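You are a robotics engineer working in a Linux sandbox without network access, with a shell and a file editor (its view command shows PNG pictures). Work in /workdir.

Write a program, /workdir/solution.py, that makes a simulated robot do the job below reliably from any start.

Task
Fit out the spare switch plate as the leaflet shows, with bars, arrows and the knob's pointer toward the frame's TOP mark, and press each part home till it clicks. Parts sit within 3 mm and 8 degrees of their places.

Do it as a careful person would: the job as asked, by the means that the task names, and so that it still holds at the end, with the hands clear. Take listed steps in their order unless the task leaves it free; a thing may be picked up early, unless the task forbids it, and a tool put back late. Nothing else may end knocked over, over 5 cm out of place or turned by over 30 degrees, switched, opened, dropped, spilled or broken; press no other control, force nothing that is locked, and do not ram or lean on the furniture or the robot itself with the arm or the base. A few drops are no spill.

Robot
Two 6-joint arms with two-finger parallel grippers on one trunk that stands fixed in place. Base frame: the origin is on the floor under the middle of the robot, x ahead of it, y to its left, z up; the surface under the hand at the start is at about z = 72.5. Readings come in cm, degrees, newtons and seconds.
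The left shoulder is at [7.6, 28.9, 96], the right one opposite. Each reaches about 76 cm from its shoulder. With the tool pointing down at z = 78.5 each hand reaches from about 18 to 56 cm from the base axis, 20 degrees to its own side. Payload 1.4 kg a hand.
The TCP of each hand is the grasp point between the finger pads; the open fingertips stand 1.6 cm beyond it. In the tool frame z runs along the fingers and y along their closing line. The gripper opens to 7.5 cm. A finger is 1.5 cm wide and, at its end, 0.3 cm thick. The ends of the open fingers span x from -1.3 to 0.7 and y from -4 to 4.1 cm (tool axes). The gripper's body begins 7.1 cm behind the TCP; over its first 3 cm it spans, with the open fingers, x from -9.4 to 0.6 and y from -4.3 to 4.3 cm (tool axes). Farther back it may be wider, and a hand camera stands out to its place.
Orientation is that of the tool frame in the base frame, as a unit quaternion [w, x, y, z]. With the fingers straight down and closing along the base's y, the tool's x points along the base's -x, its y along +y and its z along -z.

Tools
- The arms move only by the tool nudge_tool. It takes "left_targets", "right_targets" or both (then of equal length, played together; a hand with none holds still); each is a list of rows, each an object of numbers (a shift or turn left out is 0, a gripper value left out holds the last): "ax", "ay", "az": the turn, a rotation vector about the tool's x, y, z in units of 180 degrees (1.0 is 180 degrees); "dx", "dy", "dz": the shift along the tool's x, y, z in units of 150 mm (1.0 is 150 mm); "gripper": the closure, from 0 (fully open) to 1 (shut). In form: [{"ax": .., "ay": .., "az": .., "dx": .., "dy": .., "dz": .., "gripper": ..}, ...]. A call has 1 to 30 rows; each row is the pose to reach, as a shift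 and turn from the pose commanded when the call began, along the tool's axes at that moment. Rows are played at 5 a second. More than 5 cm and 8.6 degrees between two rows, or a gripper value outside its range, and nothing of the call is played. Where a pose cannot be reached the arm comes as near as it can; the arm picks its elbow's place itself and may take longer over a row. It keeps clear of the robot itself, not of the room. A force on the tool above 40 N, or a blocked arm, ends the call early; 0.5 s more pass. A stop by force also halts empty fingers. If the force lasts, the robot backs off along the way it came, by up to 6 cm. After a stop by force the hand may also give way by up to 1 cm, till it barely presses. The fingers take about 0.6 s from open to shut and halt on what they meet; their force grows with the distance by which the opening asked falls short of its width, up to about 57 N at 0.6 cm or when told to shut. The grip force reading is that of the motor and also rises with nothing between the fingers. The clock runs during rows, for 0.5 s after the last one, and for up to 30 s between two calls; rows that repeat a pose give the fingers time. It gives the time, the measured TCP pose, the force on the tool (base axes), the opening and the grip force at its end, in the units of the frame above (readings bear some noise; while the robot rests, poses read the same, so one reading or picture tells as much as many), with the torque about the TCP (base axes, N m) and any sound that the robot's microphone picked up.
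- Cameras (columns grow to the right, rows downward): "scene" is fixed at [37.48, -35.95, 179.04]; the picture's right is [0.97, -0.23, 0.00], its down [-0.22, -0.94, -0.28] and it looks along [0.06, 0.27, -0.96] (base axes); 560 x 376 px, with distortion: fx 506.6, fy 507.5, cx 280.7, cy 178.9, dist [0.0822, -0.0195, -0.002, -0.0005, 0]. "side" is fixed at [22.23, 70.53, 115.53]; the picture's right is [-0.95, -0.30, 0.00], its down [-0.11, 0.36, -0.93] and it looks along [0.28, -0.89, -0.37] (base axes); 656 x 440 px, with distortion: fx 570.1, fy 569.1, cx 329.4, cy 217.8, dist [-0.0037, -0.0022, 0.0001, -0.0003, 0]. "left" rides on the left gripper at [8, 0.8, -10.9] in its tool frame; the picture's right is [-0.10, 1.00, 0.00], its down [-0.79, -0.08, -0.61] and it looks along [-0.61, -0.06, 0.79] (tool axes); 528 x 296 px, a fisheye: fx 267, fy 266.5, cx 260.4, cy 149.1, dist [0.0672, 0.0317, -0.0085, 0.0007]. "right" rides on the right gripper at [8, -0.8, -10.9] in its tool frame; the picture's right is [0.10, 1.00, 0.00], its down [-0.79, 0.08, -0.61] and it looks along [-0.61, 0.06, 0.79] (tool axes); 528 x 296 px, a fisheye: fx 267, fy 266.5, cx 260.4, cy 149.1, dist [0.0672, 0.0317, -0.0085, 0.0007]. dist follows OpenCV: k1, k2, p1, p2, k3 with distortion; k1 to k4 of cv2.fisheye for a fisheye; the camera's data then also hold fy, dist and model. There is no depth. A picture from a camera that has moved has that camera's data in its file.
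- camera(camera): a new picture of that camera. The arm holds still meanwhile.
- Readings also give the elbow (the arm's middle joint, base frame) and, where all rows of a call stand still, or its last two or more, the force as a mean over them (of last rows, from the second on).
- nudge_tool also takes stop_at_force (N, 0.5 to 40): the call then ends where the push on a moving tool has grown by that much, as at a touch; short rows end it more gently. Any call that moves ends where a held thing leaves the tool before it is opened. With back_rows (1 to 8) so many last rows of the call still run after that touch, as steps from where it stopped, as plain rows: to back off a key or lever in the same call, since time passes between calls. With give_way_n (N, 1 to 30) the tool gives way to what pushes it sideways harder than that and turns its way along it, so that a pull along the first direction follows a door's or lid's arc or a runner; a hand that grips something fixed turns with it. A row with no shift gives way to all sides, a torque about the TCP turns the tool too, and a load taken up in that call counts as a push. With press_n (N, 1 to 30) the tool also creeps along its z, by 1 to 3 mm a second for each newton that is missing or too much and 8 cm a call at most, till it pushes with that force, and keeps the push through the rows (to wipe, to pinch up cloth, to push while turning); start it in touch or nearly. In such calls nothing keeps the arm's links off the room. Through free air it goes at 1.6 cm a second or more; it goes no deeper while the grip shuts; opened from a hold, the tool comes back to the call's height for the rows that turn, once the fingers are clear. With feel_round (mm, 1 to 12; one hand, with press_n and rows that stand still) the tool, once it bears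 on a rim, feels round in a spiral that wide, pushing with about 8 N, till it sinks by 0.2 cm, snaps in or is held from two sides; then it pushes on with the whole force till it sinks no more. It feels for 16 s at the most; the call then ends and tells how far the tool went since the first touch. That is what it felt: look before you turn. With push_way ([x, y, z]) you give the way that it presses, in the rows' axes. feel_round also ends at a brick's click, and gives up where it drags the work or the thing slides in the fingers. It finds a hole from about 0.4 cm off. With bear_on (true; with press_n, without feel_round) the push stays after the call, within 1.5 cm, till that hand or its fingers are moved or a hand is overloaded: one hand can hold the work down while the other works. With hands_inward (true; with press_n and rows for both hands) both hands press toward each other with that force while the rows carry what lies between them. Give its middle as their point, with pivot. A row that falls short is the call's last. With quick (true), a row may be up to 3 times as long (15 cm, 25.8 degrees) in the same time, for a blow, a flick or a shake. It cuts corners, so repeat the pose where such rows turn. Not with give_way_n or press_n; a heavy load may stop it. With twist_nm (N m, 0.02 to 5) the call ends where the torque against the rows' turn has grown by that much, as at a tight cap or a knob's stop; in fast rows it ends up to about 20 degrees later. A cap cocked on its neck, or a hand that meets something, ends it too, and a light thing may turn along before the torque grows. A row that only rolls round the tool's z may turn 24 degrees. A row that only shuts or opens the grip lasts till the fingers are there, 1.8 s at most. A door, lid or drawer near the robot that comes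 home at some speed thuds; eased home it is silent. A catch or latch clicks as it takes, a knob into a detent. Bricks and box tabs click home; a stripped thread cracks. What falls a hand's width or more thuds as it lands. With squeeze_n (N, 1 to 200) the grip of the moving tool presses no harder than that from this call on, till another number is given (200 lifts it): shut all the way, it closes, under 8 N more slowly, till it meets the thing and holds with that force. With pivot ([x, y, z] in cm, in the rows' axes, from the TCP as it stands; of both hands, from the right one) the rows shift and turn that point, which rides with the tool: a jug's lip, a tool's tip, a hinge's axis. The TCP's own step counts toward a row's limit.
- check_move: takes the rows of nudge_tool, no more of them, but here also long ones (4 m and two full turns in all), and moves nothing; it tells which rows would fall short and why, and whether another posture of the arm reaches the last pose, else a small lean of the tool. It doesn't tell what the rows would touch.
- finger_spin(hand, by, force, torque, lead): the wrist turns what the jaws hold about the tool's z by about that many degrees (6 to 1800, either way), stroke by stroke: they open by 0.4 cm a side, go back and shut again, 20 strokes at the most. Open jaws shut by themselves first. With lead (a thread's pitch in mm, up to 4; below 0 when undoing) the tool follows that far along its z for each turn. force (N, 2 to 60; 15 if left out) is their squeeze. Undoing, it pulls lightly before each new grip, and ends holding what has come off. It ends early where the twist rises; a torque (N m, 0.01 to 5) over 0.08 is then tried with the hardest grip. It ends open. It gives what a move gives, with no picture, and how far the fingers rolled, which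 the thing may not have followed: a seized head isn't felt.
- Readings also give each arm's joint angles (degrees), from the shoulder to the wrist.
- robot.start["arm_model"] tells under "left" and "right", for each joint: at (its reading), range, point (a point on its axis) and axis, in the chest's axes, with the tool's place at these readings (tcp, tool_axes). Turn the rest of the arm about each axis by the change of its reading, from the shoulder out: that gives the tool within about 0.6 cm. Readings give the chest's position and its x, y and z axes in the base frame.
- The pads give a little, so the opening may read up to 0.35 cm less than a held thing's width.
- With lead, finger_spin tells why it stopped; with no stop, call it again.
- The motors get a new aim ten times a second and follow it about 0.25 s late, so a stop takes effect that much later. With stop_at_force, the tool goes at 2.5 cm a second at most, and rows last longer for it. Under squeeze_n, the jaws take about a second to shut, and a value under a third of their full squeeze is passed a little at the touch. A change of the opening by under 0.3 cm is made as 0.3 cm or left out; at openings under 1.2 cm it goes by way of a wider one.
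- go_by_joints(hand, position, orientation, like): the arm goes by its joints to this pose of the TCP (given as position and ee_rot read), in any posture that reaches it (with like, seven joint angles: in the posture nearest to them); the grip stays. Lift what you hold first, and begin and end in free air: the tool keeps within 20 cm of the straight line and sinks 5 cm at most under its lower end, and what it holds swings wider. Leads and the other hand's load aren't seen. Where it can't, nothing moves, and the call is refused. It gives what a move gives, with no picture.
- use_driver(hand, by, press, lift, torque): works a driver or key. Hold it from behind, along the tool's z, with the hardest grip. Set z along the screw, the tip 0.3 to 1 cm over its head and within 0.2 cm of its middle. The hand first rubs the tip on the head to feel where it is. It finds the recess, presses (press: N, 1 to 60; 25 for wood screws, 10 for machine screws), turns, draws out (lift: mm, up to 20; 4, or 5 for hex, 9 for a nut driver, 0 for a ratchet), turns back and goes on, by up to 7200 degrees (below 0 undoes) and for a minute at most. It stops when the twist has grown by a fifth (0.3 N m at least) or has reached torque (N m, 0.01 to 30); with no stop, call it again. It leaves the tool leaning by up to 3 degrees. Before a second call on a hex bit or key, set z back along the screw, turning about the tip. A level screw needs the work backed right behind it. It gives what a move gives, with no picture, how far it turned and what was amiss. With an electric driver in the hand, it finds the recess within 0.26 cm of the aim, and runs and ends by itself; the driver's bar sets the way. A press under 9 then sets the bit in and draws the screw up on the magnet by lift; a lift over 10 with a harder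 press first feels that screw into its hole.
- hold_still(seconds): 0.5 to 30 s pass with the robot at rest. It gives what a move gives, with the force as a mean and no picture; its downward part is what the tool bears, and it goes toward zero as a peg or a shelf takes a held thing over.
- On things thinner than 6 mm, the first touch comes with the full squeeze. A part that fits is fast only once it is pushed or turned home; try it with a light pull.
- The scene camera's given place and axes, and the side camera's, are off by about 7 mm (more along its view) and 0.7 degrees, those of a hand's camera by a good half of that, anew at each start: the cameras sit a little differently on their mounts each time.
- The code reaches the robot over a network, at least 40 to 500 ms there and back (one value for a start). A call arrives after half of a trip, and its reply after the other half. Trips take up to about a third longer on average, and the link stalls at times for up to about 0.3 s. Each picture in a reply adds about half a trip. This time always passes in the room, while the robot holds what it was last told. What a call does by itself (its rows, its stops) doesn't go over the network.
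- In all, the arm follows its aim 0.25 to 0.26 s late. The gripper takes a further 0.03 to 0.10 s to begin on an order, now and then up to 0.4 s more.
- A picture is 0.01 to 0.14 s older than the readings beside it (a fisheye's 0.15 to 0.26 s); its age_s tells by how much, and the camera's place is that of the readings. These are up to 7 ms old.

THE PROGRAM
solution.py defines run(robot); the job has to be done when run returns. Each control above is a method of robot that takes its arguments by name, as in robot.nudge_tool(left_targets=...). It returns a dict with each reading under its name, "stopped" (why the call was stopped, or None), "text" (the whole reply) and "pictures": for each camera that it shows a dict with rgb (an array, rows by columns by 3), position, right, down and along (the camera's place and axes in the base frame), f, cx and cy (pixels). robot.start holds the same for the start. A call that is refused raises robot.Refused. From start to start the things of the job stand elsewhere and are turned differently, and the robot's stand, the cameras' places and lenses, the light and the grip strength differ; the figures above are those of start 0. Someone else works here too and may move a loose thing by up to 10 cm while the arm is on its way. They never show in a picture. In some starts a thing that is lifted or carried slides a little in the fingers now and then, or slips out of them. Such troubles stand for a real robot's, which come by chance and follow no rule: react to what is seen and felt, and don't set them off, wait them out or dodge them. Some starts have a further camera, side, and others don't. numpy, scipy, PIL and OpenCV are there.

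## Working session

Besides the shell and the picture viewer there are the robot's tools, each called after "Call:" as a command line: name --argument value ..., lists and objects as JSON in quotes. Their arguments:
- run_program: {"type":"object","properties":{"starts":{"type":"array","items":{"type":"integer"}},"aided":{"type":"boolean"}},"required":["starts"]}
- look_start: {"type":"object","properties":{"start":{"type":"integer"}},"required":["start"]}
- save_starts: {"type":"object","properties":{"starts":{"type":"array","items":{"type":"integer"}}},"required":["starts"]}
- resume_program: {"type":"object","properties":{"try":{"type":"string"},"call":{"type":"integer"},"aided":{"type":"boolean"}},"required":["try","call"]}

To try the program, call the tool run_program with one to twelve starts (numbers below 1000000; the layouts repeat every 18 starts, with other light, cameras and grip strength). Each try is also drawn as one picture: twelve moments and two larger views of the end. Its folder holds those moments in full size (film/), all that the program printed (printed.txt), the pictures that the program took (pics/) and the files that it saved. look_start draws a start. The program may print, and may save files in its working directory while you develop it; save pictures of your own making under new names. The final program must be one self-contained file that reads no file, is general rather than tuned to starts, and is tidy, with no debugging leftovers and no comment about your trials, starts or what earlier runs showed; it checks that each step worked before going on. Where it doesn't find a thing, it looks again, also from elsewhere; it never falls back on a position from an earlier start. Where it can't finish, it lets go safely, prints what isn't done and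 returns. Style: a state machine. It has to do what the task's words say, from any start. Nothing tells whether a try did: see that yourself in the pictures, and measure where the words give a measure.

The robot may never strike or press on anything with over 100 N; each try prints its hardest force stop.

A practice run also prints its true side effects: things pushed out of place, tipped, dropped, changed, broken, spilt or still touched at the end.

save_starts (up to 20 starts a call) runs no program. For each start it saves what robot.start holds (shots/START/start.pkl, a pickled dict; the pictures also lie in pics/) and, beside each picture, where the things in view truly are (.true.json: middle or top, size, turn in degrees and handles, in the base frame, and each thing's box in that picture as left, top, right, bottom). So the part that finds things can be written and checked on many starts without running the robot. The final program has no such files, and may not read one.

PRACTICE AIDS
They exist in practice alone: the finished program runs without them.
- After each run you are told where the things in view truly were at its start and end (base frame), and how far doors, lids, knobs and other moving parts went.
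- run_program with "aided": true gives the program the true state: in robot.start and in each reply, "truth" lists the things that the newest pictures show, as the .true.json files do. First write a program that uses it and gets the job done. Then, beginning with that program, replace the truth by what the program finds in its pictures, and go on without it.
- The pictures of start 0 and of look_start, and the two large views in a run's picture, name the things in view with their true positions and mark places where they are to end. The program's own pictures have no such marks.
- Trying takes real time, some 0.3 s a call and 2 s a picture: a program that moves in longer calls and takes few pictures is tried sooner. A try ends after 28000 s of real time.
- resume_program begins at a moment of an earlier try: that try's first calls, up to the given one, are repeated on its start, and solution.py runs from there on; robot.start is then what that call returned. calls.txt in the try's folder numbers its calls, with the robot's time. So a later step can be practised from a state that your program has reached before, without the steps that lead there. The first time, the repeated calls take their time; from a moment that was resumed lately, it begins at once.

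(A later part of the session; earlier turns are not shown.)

```bash
cd /workdir; cat src/p1.py src/p1b.py
```

```text
"""Fits out the spare switch plate, part by part, in the order of the leaflet.

Every part is a known solid. The scene camera finds it, a hand camera measures it by its edges,
a planner chooses the grips (with set-downs where it has to be stood up, turned or handed over),
and it is steered into its place by sight and pressed till it clicks.
Lengths are in cm, poses are 4 x 4 matrices. A part's own y points to TOP and its z out of its face.
"""
import collections
import contextlib
import copy
import functools
import itertools
import time

import cv2
import numpy as np
from scipy.optimize import linear_sum_assignment
from scipy.spatial import ConvexHull
from scipy.spatial.transform import Rotation

TABLE = 72.5
UP = np.array([0.0, 0.0, 1.0])

# Colours as logarithms, relative to the table's: the range of brightness and how softly it ends,
# the range of warmth, and greenness as a line in warmth.
MATERIALS = {
    'table': (-1.0, 0.3, 0.3, -0.04, 0.04, 0.0, 0.0),
    'mat': (-1.2, 0.0, 0.3, 0.1, 0.4, 0.27, 0.0),
    'wood': (-1.4, 0.2, 0.3, 0.58, 1.05, 0.0, 0.05),
    'black': (-3.0, -0.35, 0.5, 0.17, 0.4, -0.02, 0.0),
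    'hole': (-3.0, -0.8, 0.3, 0.2, 0.7, 0.08, -0.35),
    'grey': (-0.3, 0.8, 0.9, 0.17, 0.4, 0.0, 0.0),
    'white': (0.0, 0.8, 0.45, 0.22, 0.43, 0.0, 0.0),
    'blue': (-1.6, 0.0, 0.3, -1.2, -0.25, -0.08, 0.0),
    'red': (-1.6, 0.2, 0.3, 0.65, 1.9, 0.03, -0.38),
    'yellow': (-1.2, 0.3, 0.3, 0.95, 2.5, -0.1, 0.3),
}


# ---------------------------------------------------------------- poses

def pose(R=np.eye(3), p=(0, 0, 0)):
    T = np.tile(np.eye(4), np.broadcast_shapes(np.shape(R)[:-2], np.shape(p)[:-1]) + (1, 1))
    T[..., :3, :3], T[..., :3, 3] = R, p
    return T


def shift(x=0.0, y=0.0, z=0.0):
    return pose(p=(x, y, z))


def inv(T):
    out = np.zeros_like(T)
    out[..., :3, :3] = np.swapaxes(T[..., :3, :3], -1, -2)
    out[..., :3, 3:] = -out[..., :3, :3] @ T[..., :3, 3:]
    out[..., 3, 3] = 1
    return out


def xf(T, points):
    return np.asarray(points) @ np.swapaxes(T[..., :3, :3], -1, -2) + T[(..., *[None] * (np.ndim(points) - 1), slice(3), 3)]


def unit(v):
    return v / np.maximum(np.linalg.norm(v, axis=-1, keepdims=True), 1e-12)


def rot(vector):
    return Rotation.from_rotvec(vector).as_matrix()


def rotvec(R):
    return Rotation.from_matrix(R).as_rotvec()


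def turn(axis, degrees):
    """Pose that turns about x, y or z; an array of angles gives an array of poses."""
    a = np.radians(degrees)
    i, j = {'x': (1, 2), 'y': (2, 0), 'z': (0, 1)}[axis]
    T = np.tile(np.eye(4), np.shape(a) + (1, 1))
    T[..., i, i] = T[..., j, j] = np.cos(a)
    T[..., j, i] = np.sin(a)
    T[..., i, j] = -np.sin(a)
    return T


def twist(x):
    """Pose of a shift and a rotation vector."""
    return pose(rot(x[..., 3:]), x[..., :3])


def between(A, B):
    """Shift and rotation vector that lead from A to B, in A's axes."""
    D = inv(A) @ B
    return np.r_[D[:3, 3], rotvec(D[:3, :3])]


def apart(A, B):
    """Distance and angle (degrees) between two poses."""
    d = between(A, B)
    return np.linalg.norm(d[:3]), np.degrees(np.linalg.norm(d[3:]))


def align(a, b):
    """Smallest rotation that takes the direction a to b."""
    axis = np.cross(a, b)
    if np.linalg.norm(axis) < 1e-9:
        return np.eye(3) if np.dot(a, b) > 0 else rot(np.pi * unit(np.cross(a, [1, 0.01, 0])))
    return rot(unit(axis) * np.arctan2(np.linalg.norm(axis), np.dot(a, b)))


def about(point, R):
    """Pose that turns by R about a point."""
    return pose(R, point - R @ point)


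def sigmas(*values):
    """Information matrix of three lengths and three angles (degrees)."""
    return np.diag(np.r_[values[:3], np.radians(values[3:])] ** -2.0)


# ---------------------------------------------------------------- shapes

def prism(outline, z0, z1):
    return np.array([[x, y, z] for x, y in outline for z in (z0, z1)], float)


def box(width, length, z0, z1, x=0.0, y=0.0):
    return prism([(x + a * width / 2, y + b * length / 2) for a in (-1, 1) for b in (-1, 1)], z0, z1)


def disc(radius, z0, z1, x=0.0, y=0.0, sides=16):
    a = np.arange(sides) * 2 * np.pi / sides
    radius *= 2 / (1 + np.cos(np.pi / sides))
    return prism(np.c_[x + radius * np.cos(a), y + radius * np.sin(a)], z0, z1)


def arrow(width, y0, y1, z, x=0.0):
    return prism([(x - width / 2, y0), (x + width / 2, y0), (x, y1)], z, z + 0.003)


def ring(outer, inner, z0, z1):
    (L, W), (l, w) = outer, inner
    return ([box(L, (W - w) / 2, z0, z1, y=s * (W + w) / 4) for s in (1, -1)]
            + [box((L - l) / 2, w, z0, z1, x=s * (L + l) / 4) for s in (1, -1)])


class Shape:
    """Convex solids, each with its material, and points along their edges and on their faces."""

    def __init__(self, solids, marks=(), spacing=0.15, turns=(0,), usual=(0, 0, -1)):
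        """turns: angles about z after which the outline is the same. usual: the side on which it mostly lies."""
        self.plain, self.turns, self.usual = len(solids), turns, usual
        self.solids = solids = list(solids) + list(marks)
        self.twins = turn('z', (0,) if marks else turns)
        self.materials = np.array([list(MATERIALS).index(material) for _, material in solids])
        self.corners = np.vstack([corners for corners, _ in solids])
        self.low, self.high = self.corners.min(0), self.corners.max(0)
        self.centre = (self.low + self.high) / 2
        self.radius = np.linalg.norm(self.corners - self.centre, axis=1).max()
        planes, first, edges, facets = [], [], [], []
        for k, (corners, _) in enumerate(solids):
            hull = ConvexHull(corners)
            normals = hull.equations[:, :3]
            first.append(len(planes))
            planes += list(hull.equations[np.unique(hull.equations.round(4) + 0.0, axis=0, return_index=True)[1]])
            facets += [np.r_[corners[facet].ravel(), normal, k] for facet, normal in zip(hull.simplices, normals)]
            for i, c in itertools.product(range(len(normals)), range(3)):
                j = hull.neighbors[i, c]
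                a, b = corners[np.delete(hull.simplices[i], c)]
                length = np.linalg.norm(b - a)
                if j > i and normals[i] @ normals[j] < 0.9999 and length > 0.06:
                    n = max(1, round(length / spacing))
                    edges += [np.r_[a + (b - a) * (t + 0.5) / n, (b - a) / length, normals[i], normals[j], k]
                              for t in range(n)]
        self.planes, self.first, edges = np.array(planes), np.array(first), np.array(edges)
        self.edge, self.along, self.normals = edges[:, :3], edges[:, 3:6], edges[:, 6:12].reshape(-1, 2, 3)
        self.owner = edges[:, 12].astype(int)
        self.scatter(np.array(facets))

    def scatter(self, facets, count=500):
        """Spreads spots over the bare faces, more densely over the marks."""
        a, b, c = facets[:, :3], facets[:, 3:6], facets[:, 6:9]
        area = np.linalg.norm(np.cross(b - a, c - a), axis=1) * np.where(facets[:, 12] < self.plain, 1, 6)
        n = np.arange(count) + 0.5
        k = np.searchsorted(np.cumsum(area), n / count * area.sum())
        u, v = np.sqrt(n * 0.754878 % 1)[:, None], (n * 0.569840 % 1)[:, None]
        spots = a[k] + u * (b - a)[k] + u * v * (c - b)[k]
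        bare = self.depth(spots + 0.002 * facets[k, 9:12]) > 0
        self.spots, self.spot_normals = spots[bare], facets[k[bare], 9:12]
        self.spot_materials = self.materials[facets[k[bare], 12].astype(int)]

    def depth(self, points):
        """About how far each point lies outside the shape."""
        return np.maximum.reduceat(points @ self.planes[:, :3].T + self.planes[:, 3], self.first, axis=1).min(1)

    def cast(self, origin, rays):
        """Distance, solid and face normal that each ray meets first."""
        slope = rays @ self.planes[:, :3].T
        t = -(self.planes[:, :3] @ origin + self.planes[:, 3]) / np.where(np.abs(slope) < 1e-9, 1e-9, slope)
        entries = np.where(slope <= -1e-9, t, -1e9)
        enter = np.maximum.reduceat(entries, self.first, axis=1)
        leave = np.minimum.reduceat(np.where(slope > -1e-9, t, 1e9), self.first, axis=1)
        enter = np.where((enter < leave) & (enter > 0), enter, 1e9)
        depth = enter.min(1)
        return depth, enter.argmin(1), self.planes[np.abs(entries - depth[:, None]).argmin(1), :3]

    def rests(self):
        """The poses in which the shape can lie on the plane z = 0, the usual one first."""
        planes = ConvexHull(self.corners).equations
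        heights = -(planes[:, :3] @ self.centre + planes[:, 3])
        feet = self.centre + planes[:, :3] * heights[:, None]
        stable = (feet @ planes[:, :3].T + planes[:, 3]).max(1) < 1e-6
        downs, poses = [], []
        for plane in sorted(planes[stable], key=lambda plane: -plane[:3] @ self.usual):
            if all(plane[:3] @ down < 0.8 for down in downs):
                R = align(plane[:3], -UP)
                downs += list(self.twins[:, :3, :3] @ plane[:3])
                poses.append(pose(R, np.r_[-(R @ self.centre)[:2], -plane[3]]))
        return np.array(poses)


# ---------------------------------------------------------------- the things of the job

BAY = 2.25
FRAME_TOP = 3.95
BODY = 2.4
FACE = 3.17
BOSS = 3.57
SEAT = FRAME_TOP - BODY
COLOURS = ('blue', 'yellow', 'red')
HALVES, QUARTERS = (0, 180), (0, 90, 180, 270)
HOLES = [(0.0, 1.15, 0.33), (-0.94, -1.0, 0.25), (0.94, -1.0, 0.25)]


def module(bays, body, face):
    return [(box(bays * BAY - 0.48, 3.76, 0, BODY), body), (box(bays * BAY - 0.09, 4.47, BODY, FACE), face)]


def switch(colour):
    return Shape(module(1, 'grey', colour) + [(box(1.22, 3.52, FACE, BOSS), colour)], turns=HALVES, usual=(1, 0, 0))


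def rocker(colour):
    return Shape([(box(2.1, 4.4, 0, 0.75), 'black')], [(box(1.74, 1.03, 0.75, 0.753, y=1.38), colour)], turns=HALVES)


def raised(solids, z):
    return [(corners + z * UP, material) for corners, material in solids]


COVER = [(rail, 'black') for rail in ring((24.5, 8.9), (18.26, 4.66), 0, 0.6)]
REST = [(box(13.2, 9.2, 0, 0.38), 'wood')] + [(box(1.2, 9.15, 0.38, 2.8, x=x), 'wood') for x in (-6, 6)]
BOARD = [(box(15, 6.4, 0, 0.9), 'wood')] + [(box(1.05, 3.3, 0.9, 2.1, x=x), 'wood') for x in (-5.2, 0, 5.2)]
SHAPES = {
    'frame': Shape([(wall, 'grey') for wall in ring((20.4, 7.95), (17.68, 3.9), 0, FRAME_TOP)]
                   + [(box(0.32, 3.9, 0, FRAME_TOP, x=k * BAY), 'grey') for k in (-2, -1, 1, 2, 3)]
                   + [(box(17.68, 3.9, 0, 0.4), 'grey')], [(arrow(1.37, 2.7, 3.66, FRAME_TOP, x=-1.49), 'red')], 0.25, HALVES),
    'rest': Shape(REST, [], 0.3, HALVES),
    'full rest': Shape(REST + raised(COVER, 2.8), [], 0.3, HALVES),
    'board': Shape(BOARD, [], 0.3, HALVES),
    'full board': Shape(BOARD + [(box(2.1, 4.4, 1.68, 2.43, x=x), 'black') for x in (-5.2, 0, 5.2)], [], 0.3, HALVES),
    'cover': Shape(COVER, [], 0.25, HALVES),
    'socket': Shape(module(2, 'grey', 'black'), [(disc(r, FACE, FACE + 0.003, x, y, 12), 'hole') for x, y, r in HOLES],
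                    turns=QUARTERS),
    'regulator': Shape(module(2, 'grey', 'black'), [(disc(0.3, FACE, 4.05, sides=12), 'grey'),
                                                    (arrow(0.72, 2.04, 1.38, FACE), 'white')], turns=QUARTERS),
    'blank': Shape(module(1, 'black', 'black'), turns=HALVES, usual=(1, 0, 0)),
    'knob': Shape([(disc(1.18, 0, 1.48, sides=32), 'black')], [(box(0.3, 1.08, 1.48, 1.483, y=0.6), 'white')]),
    'guard': Shape([(disc(2.0, 0.65, 0.92, sides=40), 'white'), (box(2.1, 0.52, 0.92, 2.0), 'white')]
                   + [(disc(r - 0.03, 0, 0.65, x, y, 8), 'white') for x, y, r in HOLES], [(arrow(0.78, 0.88, 1.72, 0.92), 'red')]),
    **{colour + ' switch': switch(colour) for colour in COLOURS},
    **{colour + ' rocker': rocker(colour) for colour in COLOURS},
}

# How a part goes in. Heights above its place: where it meets the rim, where it is caught, and how low the fingers should take it.
# Its slant (degrees) and offset along x and y at the rim: it dips in with one corner, and then slides till that corner bears.
# A part that goes over its seat has negative slants. Last, the height of the face that the fingertips press, how far they
# are apart, and by how many degrees the line between them may leave the part's y.
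Fit = collections.namedtuple('Fit', 'rim caught low slants offsets face opening skew')
FITS = {
    'socket': Fit(BODY, 1.7, 0.9, (4.5, 4.5), (0.3, 0.3), FACE, 0, 90),
    'regulator': Fit(BODY, 1.7, 0.9, (4.5, 4.5), (0.3, 0.3), FACE, 2.0, 90),
    **{colour + ' switch': Fit(BODY, 1.75, 1.2, (7, 4.5), (0.13, 0.3), BOSS, 0, 90) for colour in COLOURS},
    'blank': Fit(BODY, 1.75, 1.2, (7, 4.5), (0.2, 0.3), FACE, 0, 90),
    'cover': Fit(1.0, 1.1, 0.6, (-1.5, -6), (0.25, 0.35), 0.6, 6.6, 20),
    **{colour + ' rocker': Fit(BOSS - FACE, 0.28, 0.12, (-9, -4.5), (x, 0.45), 0.75, 0, 90)
       for colour, x in zip(COLOURS, (-0.35, -0.35, 0.35))},
    'guard': Fit(0.65, 0.4, 0.1, (0, 6), (0, 0.42), 0.92, 1.8, 20),
    'knob': Fit(0.88, 0.5, 0.1, (0, -4), (0, 0.42), 1.48, 0, 90),
}

# The leaflet's order, and each part's place on the frame.
LEAFLET = {
    'socket': shift(-3 * BAY, 0, SEAT),
    'regulator': shift(0, 0, SEAT),
    'blue switch': shift(-1.5 * BAY, 0, SEAT),
    'yellow switch': shift(1.5 * BAY, 0, SEAT),
    'red switch': shift(2.5 * BAY, 0, SEAT),
    'blank': shift(3.5 * BAY, 0, SEAT),
    'cover': shift(z=FRAME_TOP),
    'blue rocker': shift(-1.5 * BAY, 0, SEAT + FACE),
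    'yellow rocker': shift(1.5 * BAY, 0, SEAT + FACE),
    'red rocker': shift(2.5 * BAY, 0, SEAT + FACE),
    'guard': shift(-3 * BAY, 0, SEAT + FACE - 0.65),
    'knob': shift(0, 0, SEAT + FACE),
}
CAPS = [name for name in LEAFLET if FITS[name].rim < 1]


def kind(name):
    return name.split()[-1]


def seat_of(name, things):
    return things['frame'] @ LEAFLET[name]


def off_seat(name, things, T):
    """Shift and rotation vector by which a part at this pose is off its seat."""
    return min((between(seat, T) for seat in seat_of(name, things) @ SHAPES[name].twins), key=lambda off: np.abs(off[3:]).sum())


def way_in(name, side):
    """A part's poses, from its seat's: above the rim, on it, slid along it, and in. It comes from one side along y.

    A round fit has no corner to bear on, so the part goes in zigzags; they are wide because friction holds the soft arm back.
    The cover stays slanted, since a finger is in its window; it drops over the modules as it is let go.
    """
    rim, _, low, slants, offsets = FITS[name][:5]
    along, across = np.sign(offsets) * (1, side), turn('x', slants[1] * side)
    slant, start = turn('y', -slants[0] * along[0]) @ across, along * np.abs(offsets)
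    if offsets[0]:
        slide, hold = (1.6, 0.7) if name in CAPS else (0.9 if name == 'cover' else 1.4, 0.3)
        slides = [-slide * along]
    else:
        slides, hold = [(1.6 * (-1) ** k, y) for k, y in enumerate(np.linspace(start[1], -start[1], 14))], 0
    return np.array([shift(*start, rim + 1.6) @ slant, *[shift(*place, rim - 0.6) @ slant for place in [start, *slides]],
                     shift(*-hold * along, low - 0.8) @ (across if name == 'cover' else np.eye(4))])
```

```bash
cd /workdir; cat src/p2.py src/p3.py
```

```text
# ---------------------------------------------------------------- pictures and edges

class View:
    """A picture with its lens. T is the camera's pose, prior what is known of it; hidden marks what the robot covers."""

    def __init__(self, picture):
        self.image = np.asarray(picture['rgb'], np.float32)
        self.size = np.array(self.image.shape[1::-1])
        self.focal = np.array([picture['f'], picture.get('fy', picture['f'])])
        self.middle = np.array([picture['cx'], picture['cy']])
        self.dist = np.array(picture.get('dist', np.zeros(5)), float)
        self.fisheye = picture.get('model') == 'fisheye'
        axes = np.array([picture['right'], picture['down'], picture['along']], float).T
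        self.T = pose(Rotation.from_matrix(axes).as_matrix(), picture['position'])
        self.hidden = np.zeros(self.image.shape[:2], np.uint8)
        self.tones = self.odds = self.prior = None

    def project(self, X):
        """Pixels of points given in the camera's axes."""
        k = self.dist
        if self.fisheye:
            r = np.hypot(X[..., 0], X[..., 1]) + 1e-9
            a = np.minimum(np.arctan2(r, X[..., 2]), 1.5)
            b = a * a
            scale = a * (1 + b * (k[0] + b * (k[1] + b * (k[2] + b * k[3])))) / r
            return X[..., :2] * scale[..., None] * self.focal + self.middle
        x, y = np.moveaxis(np.clip(X[..., :2] / np.maximum(X[..., 2:], 1e-3), -1.3, 1.3), -1, 0)
        b = x * x + y * y
        gain = 1 + b * (k[0] + b * (k[1] + b * k[4]))
        bent = [x * gain + 2 * k[2] * x * y + k[3] * (b + 2 * x * x), y * gain + k[2] * (b + 2 * y * y) + 2 * k[3] * x * y]
        return np.stack(bent, -1) * self.focal + self.middle

    def pixels(self, points):
        return self.project(xf(inv(self.T), points))

    def rays(self, pixels):
        K = np.array([[self.focal[0], 0, self.middle[0]], [0, self.focal[1], self.middle[1]], [0, 0, 1]])
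        undistort = cv2.fisheye.undistortPoints if self.fisheye else cv2.undistortPoints
        flat = undistort(np.asarray(pixels, float).reshape(-1, 1, 2), K, self.dist)[:, 0]
        return unit(np.c_[flat, np.ones(len(flat))])

    def on_plane(self, pixels, z):
        rays = self.rays(pixels) @ self.T[:3, :3].T
        return self.T[:3, 3] + rays * ((z - self.T[2, 3]) / np.minimum(rays[:, 2], -0.02))[:, None]

    def shows(self, pixels, border=4):
        inside = ((pixels > border) & (pixels < self.size - 1 - border)).all(-1)
        u, v = np.moveaxis(np.clip(pixels, 0, self.size - 1).round().astype(int), -1, 0)
        return inside & (self.hidden[v, u] == 0)

    def colours(self, pixels):
        grid = np.atleast_3d(pixels).reshape(len(pixels), -1, 2).astype(np.float32)
        return cv2.remap(self.image, grid[..., 0], grid[..., 1], cv2.INTER_CUBIC, borderMode=cv2.BORDER_REPLICATE)

    def table_colour(self):
        """The colour of the bluest large surface in the work area."""
        pixels = self.pixels(np.mgrid[25:70:60j, -30:30:60j, TABLE:TABLE:1j].reshape(3, -1).T)
        colours = np.maximum(self.colours(pixels[self.shows(pixels)])[:, 0], 0)
        warmth = np.log((colours[:, 0] + 8) / (colours[:, 2] + 8))
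        return np.median(colours[np.abs(warmth - np.percentile(warmth, 15)) < 0.08], axis=0)

    def sort_colours(self, table):
        """Gives each pixel its odds, from -1 to 1, of showing each material."""
        self.tones = np.log((cv2.GaussianBlur(self.image, (0, 0), 0.6) + 8) / (table + 8)).astype(np.float32)
        r, g, b = np.moveaxis(self.tones, -1, 0)
        light, warmth, green = (r + g + b) / 3, r - b, g - (r + b) / 2
        grain = 0.04 + 0.04 * np.clip(-light, 0, 2)
        misses = [((light - np.clip(light, dark, bright)) / soft) ** 2 + ((warmth - np.clip(warmth, cold, warm)) / grain) ** 2
                  + ((green - base - slope * warmth) / (grain + 0.03 * np.abs(warmth))) ** 2
                  for dark, bright, soft, cold, warm, base, slope in MATERIALS.values()]
        self.odds = (2 * np.exp(-0.5 * np.array(misses)) - 1) * (self.hidden == 0)
        self.odds[:, [0, -1]] = self.odds[:, :, [0, -1]] = 0

    def outline(self, shape, T, grow):
        """Mask of the pixels that a shape covers, grown by some pixels."""
        mask = np.zeros_like(self.hidden)
        X = xf(inv(self.T) @ T, shape.edge)
        for k in range(len(shape.solids)):
            pixels = self.project(X[(shape.owner == k) & (X[:, 2] > 0.5)])
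            if len(pixels) > 2:
                cv2.fillConvexPoly(mask, cv2.convexHull(pixels.round().astype(np.int32)), 1)
        return cv2.dilate(mask, np.ones((2 * grow + 1,) * 2, np.uint8))

    def slopes(self, pixels, normals, reach):
        """Offsets along the normals, and how steeply the colour changes there."""
        offsets = np.arange(-reach - 2.5, reach + 2.51, 0.5)
        across = normals[:, ::-1] * [1, -1]
        profile = np.mean([self.colours((pixels + t * across)[:, None] + offsets[:, None] * normals[:, None])
                           for t in (-1.5, -0.5, 0.5, 1.5)], axis=0)
        x = np.arange(-4, 5) * 0.5
        kernel = x * np.exp(-x * x / 1.28)
        slope = cv2.filter2D(profile, -1, (kernel / (kernel @ x))[None].astype(np.float32))
        return offsets[4:-4], np.linalg.norm(slope[:, 4:-4], axis=2)

    def ridges(self):
        """For eight directions, how clearly each pixel lies on an edge that faces that way."""
        smooth = cv2.GaussianBlur(self.image, (0, 0), 0.9)
        du, dv = [cv2.Sobel(smooth, -1, *order, scale=0.125) for order in ((1, 0), (0, 1))]
        steep = np.array([np.linalg.norm(np.cos(a) * du + np.sin(a) * dv, axis=2) for a in np.arange(8) * np.pi / 8])
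        clear = np.maximum(steep - 2 * np.roll(steep, 4, axis=0) - 1, 0) / (cv2.dilate(steep.max(0), np.ones((3, 3))) + 4)
        return np.array([cv2.GaussianBlur(layer, (0, 0), 1.0) for layer in clear]) * (self.hidden == 0)

    def edges(self, pixels, normals, reach):
        """Offset and strength of the likeliest edge along each normal."""
        offsets, steep = self.slopes(pixels, normals, reach)
        peak = (steep[:, 1:-1] >= steep[:, :-2]) & (steep[:, 1:-1] > steep[:, 2:])
        j = (peak * np.sqrt(steep[:, 1:-1]) * np.exp(-0.75 * (offsets[1:-1] / reach) ** 2)).argmax(1) + 1
        rows = np.arange(len(pixels))
        a, b, c = steep[rows, j - 1], steep[rows, j], steep[rows, j + 1]
        found = peak[rows, j - 1]
        return offsets[j] + found * 0.25 * (a - c) / np.minimum(a - 2 * b + c, -1e-6), found * b


class Body:
    """A shape at a pose T. With a prior (information on a twist about a pivot) a fit may move it."""

    def __init__(self, shape, T, prior=None, pivot=None, held=False, measured=True):
        self.shape, self.T, self.prior, self.held, self.measured = shape, T, prior, held, measured
        self.start, self.pivot = T, pose(p=xf(T, shape.centre)) if pivot is None else pivot
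        self.match, self.points = 0.0, 0

    def moved(self, T, angle=0):
        """The same body with the same prior at another pose, both turned about its z."""
        body = copy.copy(self)
        body.T, body.start = T @ turn('z', angle), self.start @ turn('z', angle)
        return body


def first_hits(scene, rays):
    """Distance, body, material and face normal that each ray meets in a list of (shape, pose in the camera)."""
    depth, body, solid = np.full(len(rays), 1e9), np.full(len(rays), -1), np.zeros(len(rays), int)
    material, normal = np.zeros(len(rays), int), np.zeros((len(rays), 3))
    for i, (shape, T) in enumerate(scene):
        centre = xf(T, shape.centre)
        near = np.flatnonzero(centre @ centre - np.maximum(rays @ centre, 0) ** 2 < shape.radius ** 2)
        if len(near):
            t, k, n = shape.cast(inv(T)[:3, 3], rays[near] @ T[:3, :3])
            first = t < depth[near] - 1e-4
            near, k = near[first], k[first]
            depth[near], body[near], solid[near] = t[first], i, k
            material[near], normal[near] = shape.materials[k], n[first] @ T[:3, :3].T
    return depth, body, solid, material, normal


def visible_edges(view, scene, i, room=2.0):
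    """Edge points of scene[i] that the picture shows clear of other edges, and the normals there."""
    shape, T = scene[i]
    facing = ((inv(T)[:3, 3] - shape.edge)[:, None] * shape.normals).sum(2) > 0
    index = np.flatnonzero(facing.any(1))
    X = xf(T, shape.edge[index])
    distance = np.linalg.norm(X, axis=1)
    pixels = view.project(X)
    along = view.project(X + 0.01 * shape.along[index] @ T[:3, :3].T) - pixels
    keep = view.shows(pixels) & (X[:, 2] > 1) & (np.linalg.norm(along, axis=1) > 0.002 * view.focal[0] / distance)
    index, distance, pixels, normals = index[keep], distance[keep], pixels[keep], unit(along[keep])[:, ::-1] * [-1, 1]
    if not len(index) or not shape.solids:
        return index, normals
    offsets = np.array([-room, -0.15, 0.15, room])
    hits = first_hits(scene, view.rays((pixels + offsets[:, None, None] * normals).reshape(-1, 2)))
    depth, body, solid, material, normal = [hit.reshape((4, len(index)) + hit.shape[1:]) for hit in hits]
    pixel = distance / view.focal[0]

    def differ(a, b, parallel):
        step = np.abs(depth[a] - depth[b]) > 0.3 + 5 * pixel * abs(offsets[a] - offsets[b])
        bent = (normal[a] * normal[b]).sum(1) < parallel
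        return (material[a] != material[b]) | (body[a] != body[b]) | ((body[a] >= 0) & (bent | step))

    own = (body == i) & (solid == shape.owner[index]) & (np.abs(depth - distance) < 0.1 + pixel)
    keep = (own[1] | own[2]) & differ(1, 2, 0.85) & (depth[1:3].min(0) > distance - 0.25 - pixel)
    keep &= ~differ(0, 1, 0.5) & ~differ(2, 3, 0.5)
    return index[keep], normals[keep]


def edge_rows(view, X, normals):
    """How far the edges at the points X (camera axes) move along their normals with a twist of these points."""
    here = view.project(X)
    g = np.stack([((view.project(X + 0.001 * e) - here) * normals).sum(1) for e in np.eye(3)], 1) / 0.001
    return np.c_[g, np.cross(X, g)]


def adjoint(T):
    """Takes a twist about T's origin, in T's axes, to the axes in which T is given."""
    R, p = T[:3, :3], T[:3, 3]
    return np.block([[R, np.cross(p, R.T).T], [np.zeros((3, 3)), R]])


def fit(view, bodies, camera_prior=None, reaches=(5, 3, 2, 1.5), guess=None):
    """Moves the camera and the free bodies till their edges lie on the picture's. Held bodies ride with the camera.

    Each body is left with the share of its edges that were found. Returns what the picture tells of the camera's pose.
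    """
    free = [body for body in bodies if body.prior is not None]
    start = view.T
    prior = np.zeros((6 + 6 * len(free),) * 2)
    for k, information in enumerate([1e10 * np.eye(6) if camera_prior is None else camera_prior] + [b.prior for b in free]):
        prior[6 * k:6 * k + 6, 6 * k:6 * k + 6] = information
    x = np.zeros(len(prior))
    if guess is not None:
        view.T, x[:6] = guess, between(start, guess)
    for k, body in enumerate(free, 1):
        x[6 * k:6 * k + 6] = between(body.pivot, body.T @ inv(body.start) @ body.pivot)

    def to_camera(body):
        return inv(start if body.held else view.T)

    for reach in reaches:
        scene = [(body.shape, to_camera(body) @ body.T) for body in bodies]
        found = []
        for i, body in enumerate(bodies):
            body.match, body.points = 0.0, 0
            index, normals = visible_edges(view, scene, i) if body.measured else ([], [])
            if len(index) > 3:
                pixels = view.project(xf(scene[i][1], body.shape.edge[index]))
                offset, strength = view.edges(pixels, normals, reach)
                weight = np.clip((strength - 2.5) / 10, 0, 1) ** 2
                found.append((body, body.shape.edge[index], pixels + offset[:, None] * normals, normals, weight))
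        for scale in (0.7 * reach, 0.4 * reach, 0.3 * reach):
            H, b = np.zeros_like(prior), np.zeros(len(x))
            for body, points, targets, normals, weight in found:
                X = xf(to_camera(body) @ body.T, points)
                error = ((targets - view.project(X)) * normals).sum(1)
                rows, J = edge_rows(view, X, normals), np.zeros((len(X), len(x)))
                if not body.held:
                    J[:, :6] = -rows
                w = weight / (1 + (error / scale) ** 2) ** 2 / 0.6 ** 2
                if body.prior is not None:
                    k = 6 + 6 * free.index(body)
                    J[:, k:k + 6] = rows @ adjoint(to_camera(body) @ body.pivot @ pose(p=x[k:k + 3]))
                H, b = H + J.T @ (w[:, None] * J), b + J.T @ (w * error)
                body.match, body.points = np.mean((np.abs(error) < 0.8) & (weight > 0.01)), len(X)
            x += np.linalg.solve(H + prior, b - prior @ x)
            view.T = start @ twist(x[:6])
            for k, body in enumerate(free, 1):
                body.T = body.pivot @ twist(x[6 * k:6 * k + 6]) @ inv(body.pivot) @ body.start
    for body in bodies:
        if body.held:
            body.T = view.T @ inv(start) @ body.T
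    return H[:6, :6] - H[:6, 6:] @ np.linalg.solve((H + prior)[6:, 6:], H[6:, :6])


# ---------------------------------------------------------------- the robot's build

SHOULDERS = {'left': np.array([6.0, 30.0, 96.0]), 'right': np.array([6.0, -30.0, 96.0])}
LIMITS = np.array([[-120, 120], [-88, 118], [24, 175], [-88, 88], [-88, 88], [-118, 118]])
STIFFNESS = np.array([8000, 8000, 8000, 1000, 1000, 1000])  # N cm per radian
WRIST = np.array([4.4, 0.0, 16.63])
UPPER_ARM, FOREARM = 26.4, np.hypot(24.5, 6.0)


def links(hand, q):
    """Poses of the upper arm, forearm, wrist, hand and tool at the joint angles q (degrees)."""
    a = np.moveaxis(np.asarray(q, float), -1, 0)
    upper = pose(p=SHOULDERS[hand]) @ turn('z', a[0]) @ shift(2.0) @ turn('y', a[1])
    fore = upper @ shift(z=UPPER_ARM) @ turn('y', a[2] - 90)
    wrist = fore @ shift(24.5, 0.0, 6.0) @ turn('y', a[3])
    palm = wrist @ shift(7.4) @ turn('z', a[4]) @ turn('x', a[5]) @ turn('y', 90)
    return upper, fore, wrist, palm, palm @ pose(p=WRIST)


def forward(hand, q):
    return links(hand, q)[-1]


def joints(hand, T):
    """Joint angles for tool poses. Out of reach, the elbow lies beyond its limit."""
    R = T[..., :3, :3]
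    x, y, z = np.moveaxis(T[..., :3, 3] - R @ WRIST - SHOULDERS[hand], -1, 0)
    swing = np.degrees(np.arctan2(y, x))
    M = turn('z', -swing)[..., :3, :3] @ R
    pitch = np.arctan2(-M[..., 2, 2], M[..., 0, 2])
    yaw = np.degrees(np.arcsin(np.clip(M[..., 1, 2], -1, 1)))
    N = (turn('z', -yaw) @ turn('y', -np.degrees(pitch)))[..., :3, :3] @ M
    roll = np.degrees(np.arctan2(N[..., 2, 1], N[..., 1, 1]))
    u, v = np.hypot(x, y) - 2.0 - 7.4 * np.cos(pitch), z + 7.4 * np.sin(pitch)
    d = np.clip(np.hypot(u, v), 2, UPPER_ARM + FOREARM - 1e-6)
    lift = 90 - np.degrees(np.arctan2(v, u) + np.arccos((UPPER_ARM ** 2 + d * d - FOREARM ** 2) / (2 * UPPER_ARM * d)))
    elbow = 180 + np.degrees(np.arctan2(6, 24.5) - np.arccos((UPPER_ARM ** 2 + FOREARM ** 2 - d * d) / (2 * UPPER_ARM * FOREARM)))
    return np.stack([swing, lift, elbow, np.degrees(pitch) - lift - elbow + 90, yaw, roll], -1)


def within_limits(q):
    """The nearest postures that the joints allow. An elbow that is too straight is bent about the line to the wrist."""
    q = q + np.maximum(LIMITS[2, 0] + 1 - q[..., 2:3], 0) * [0, -0.49, 1, -0.51, 0, 0]
    return np.clip(q, LIMITS[:, 0] + 1, LIMITS[:, 1] - 1)


def pushing(hand, q, point, force):
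    """The posture to aim at, for an arm that stays in the posture q to press at a point of its tool with a force."""
    levers = (xf(forward(hand, q + 0.01 * np.eye(6)), point) - xf(forward(hand, q), point)) / np.radians(0.01)
    return q + np.degrees(levers @ force / STIFFNESS)


def leeway(q):
    """Degrees left to the nearest joint limit."""
    return np.minimum(q - LIMITS[:, 0], LIMITS[:, 1] - q).min(-1)


def slab(*levels):
    """Convex solid through rectangles (z, x from, x to, y from, y to)."""
    return np.array([[x, y, z] for z, x0, x1, y0, y1 in levels for x in (x0, x1) for y in (y0, y1)]), 'black'


TIP = 1.62
FINGER = Shape([slab((TIP, -0.55, 0.65, 0, 0.3), (-1.1, -2.95, 0.65, 0, 0.8)),
                slab((-1.1, -2.95, 0.65, 0, 0.8), (-3.5, -5.1, 0.65, 0, 1.8)),
                slab((-3.5, -5.1, 0.65, 0, 1.8), (-4.8, -9.4, 0.65, 0, 2.4), (-5.6, -9.4, 0.65, 0, 2.4))], spacing=0.3)
HAND = Shape([slab((-5.6, -9.4, 0.6, -4.3, 4.3), (-10.1, -9.4, 0.6, -4.3, 4.3)),
              slab((-10.1, -7.6, -1.2, -3.2, 3.2), (-21, -7.6, -1.2, -3.2, 3.2)),
              slab((-11.4, -1.2, 8, -1.5, 1.5), (-12.8, -1.2, 8, -1.5, 1.5)),
              slab((-10.3, 7.2, 10.8, -2.6, 2.6), (-14.0, 7.2, 10.8, -2.6, 2.6))], spacing=1.0)
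LINKS = [Shape([slab((-5, -5, 5, -5, 5), (31, -5, 5, -5, 5))], spacing=5),
         Shape([slab((-4, -4, 29, -4.5, 4.5), (10, -4, 29, -4.5, 4.5))], spacing=5),
         Shape([slab((-4, -4, 12, -4.5, 4.5), (9, -4, 12, -4.5, 4.5))], spacing=5)]
MOUNTS = {hand: pose(Rotation.from_matrix(np.array([[-0.098 * s, 0.995, 0], [-0.787, -0.077 * s, -0.612],
                                                    [-0.609, -0.06 * s, 0.791]]).T).as_matrix(), (8.0, 0.78 * s, -10.9))
          for hand, s in (('left', 1), ('right', -1))}


def fingers(T, opening):
    return [(FINGER, T @ np.diag([1.0, s, 1, 1]) @ shift(y=opening / 2)) for s in (1, -1)]


def gripper(T, opening):
    return fingers(T, opening) + [(HAND, T)]


class FingerOutline:
    """The lines of the two fingers that a hand camera sees against the table."""
    solids, centre, radius = [], np.zeros(3), 0
    CORNERS = np.array([[-5.04, 0.185, -3.5], [-0.54, -0.04, 1.39], [0.81, 0.04, 1.42], [0.61, 0.19, 1.78],
                        [0.52, 0.78, -1.13], [0.46, 2.36, -4.77], [0.58, 2.37, -5.21], [0.78, 2.2, -5.38]])
    STRETCHES = [(0.3, 0.97, 24), (0.15, 0.85, 6), (0.5, 0.5, 1), (0.1, 0.9, 14), (0.06, 0.94, 20), (0.25, 0.75, 4), (0.1, 0.6, 5)]

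    def __init__(self, opening):
        corners = self.CORNERS + (0, opening / 2, 0)
        rows = np.array([[(a + (b - a) * t) * (1, s, 1), unit(b - a) * (1, s, 1)] for s in (1, -1)
                         for a, b, stretch in zip(corners, corners[1:], self.STRETCHES) for t in np.linspace(*stretch)])
        self.edge, self.along = rows[:, 0], rows[:, 1]
        self.normals = np.tile([UP, -UP], (len(rows), 1, 1))
```

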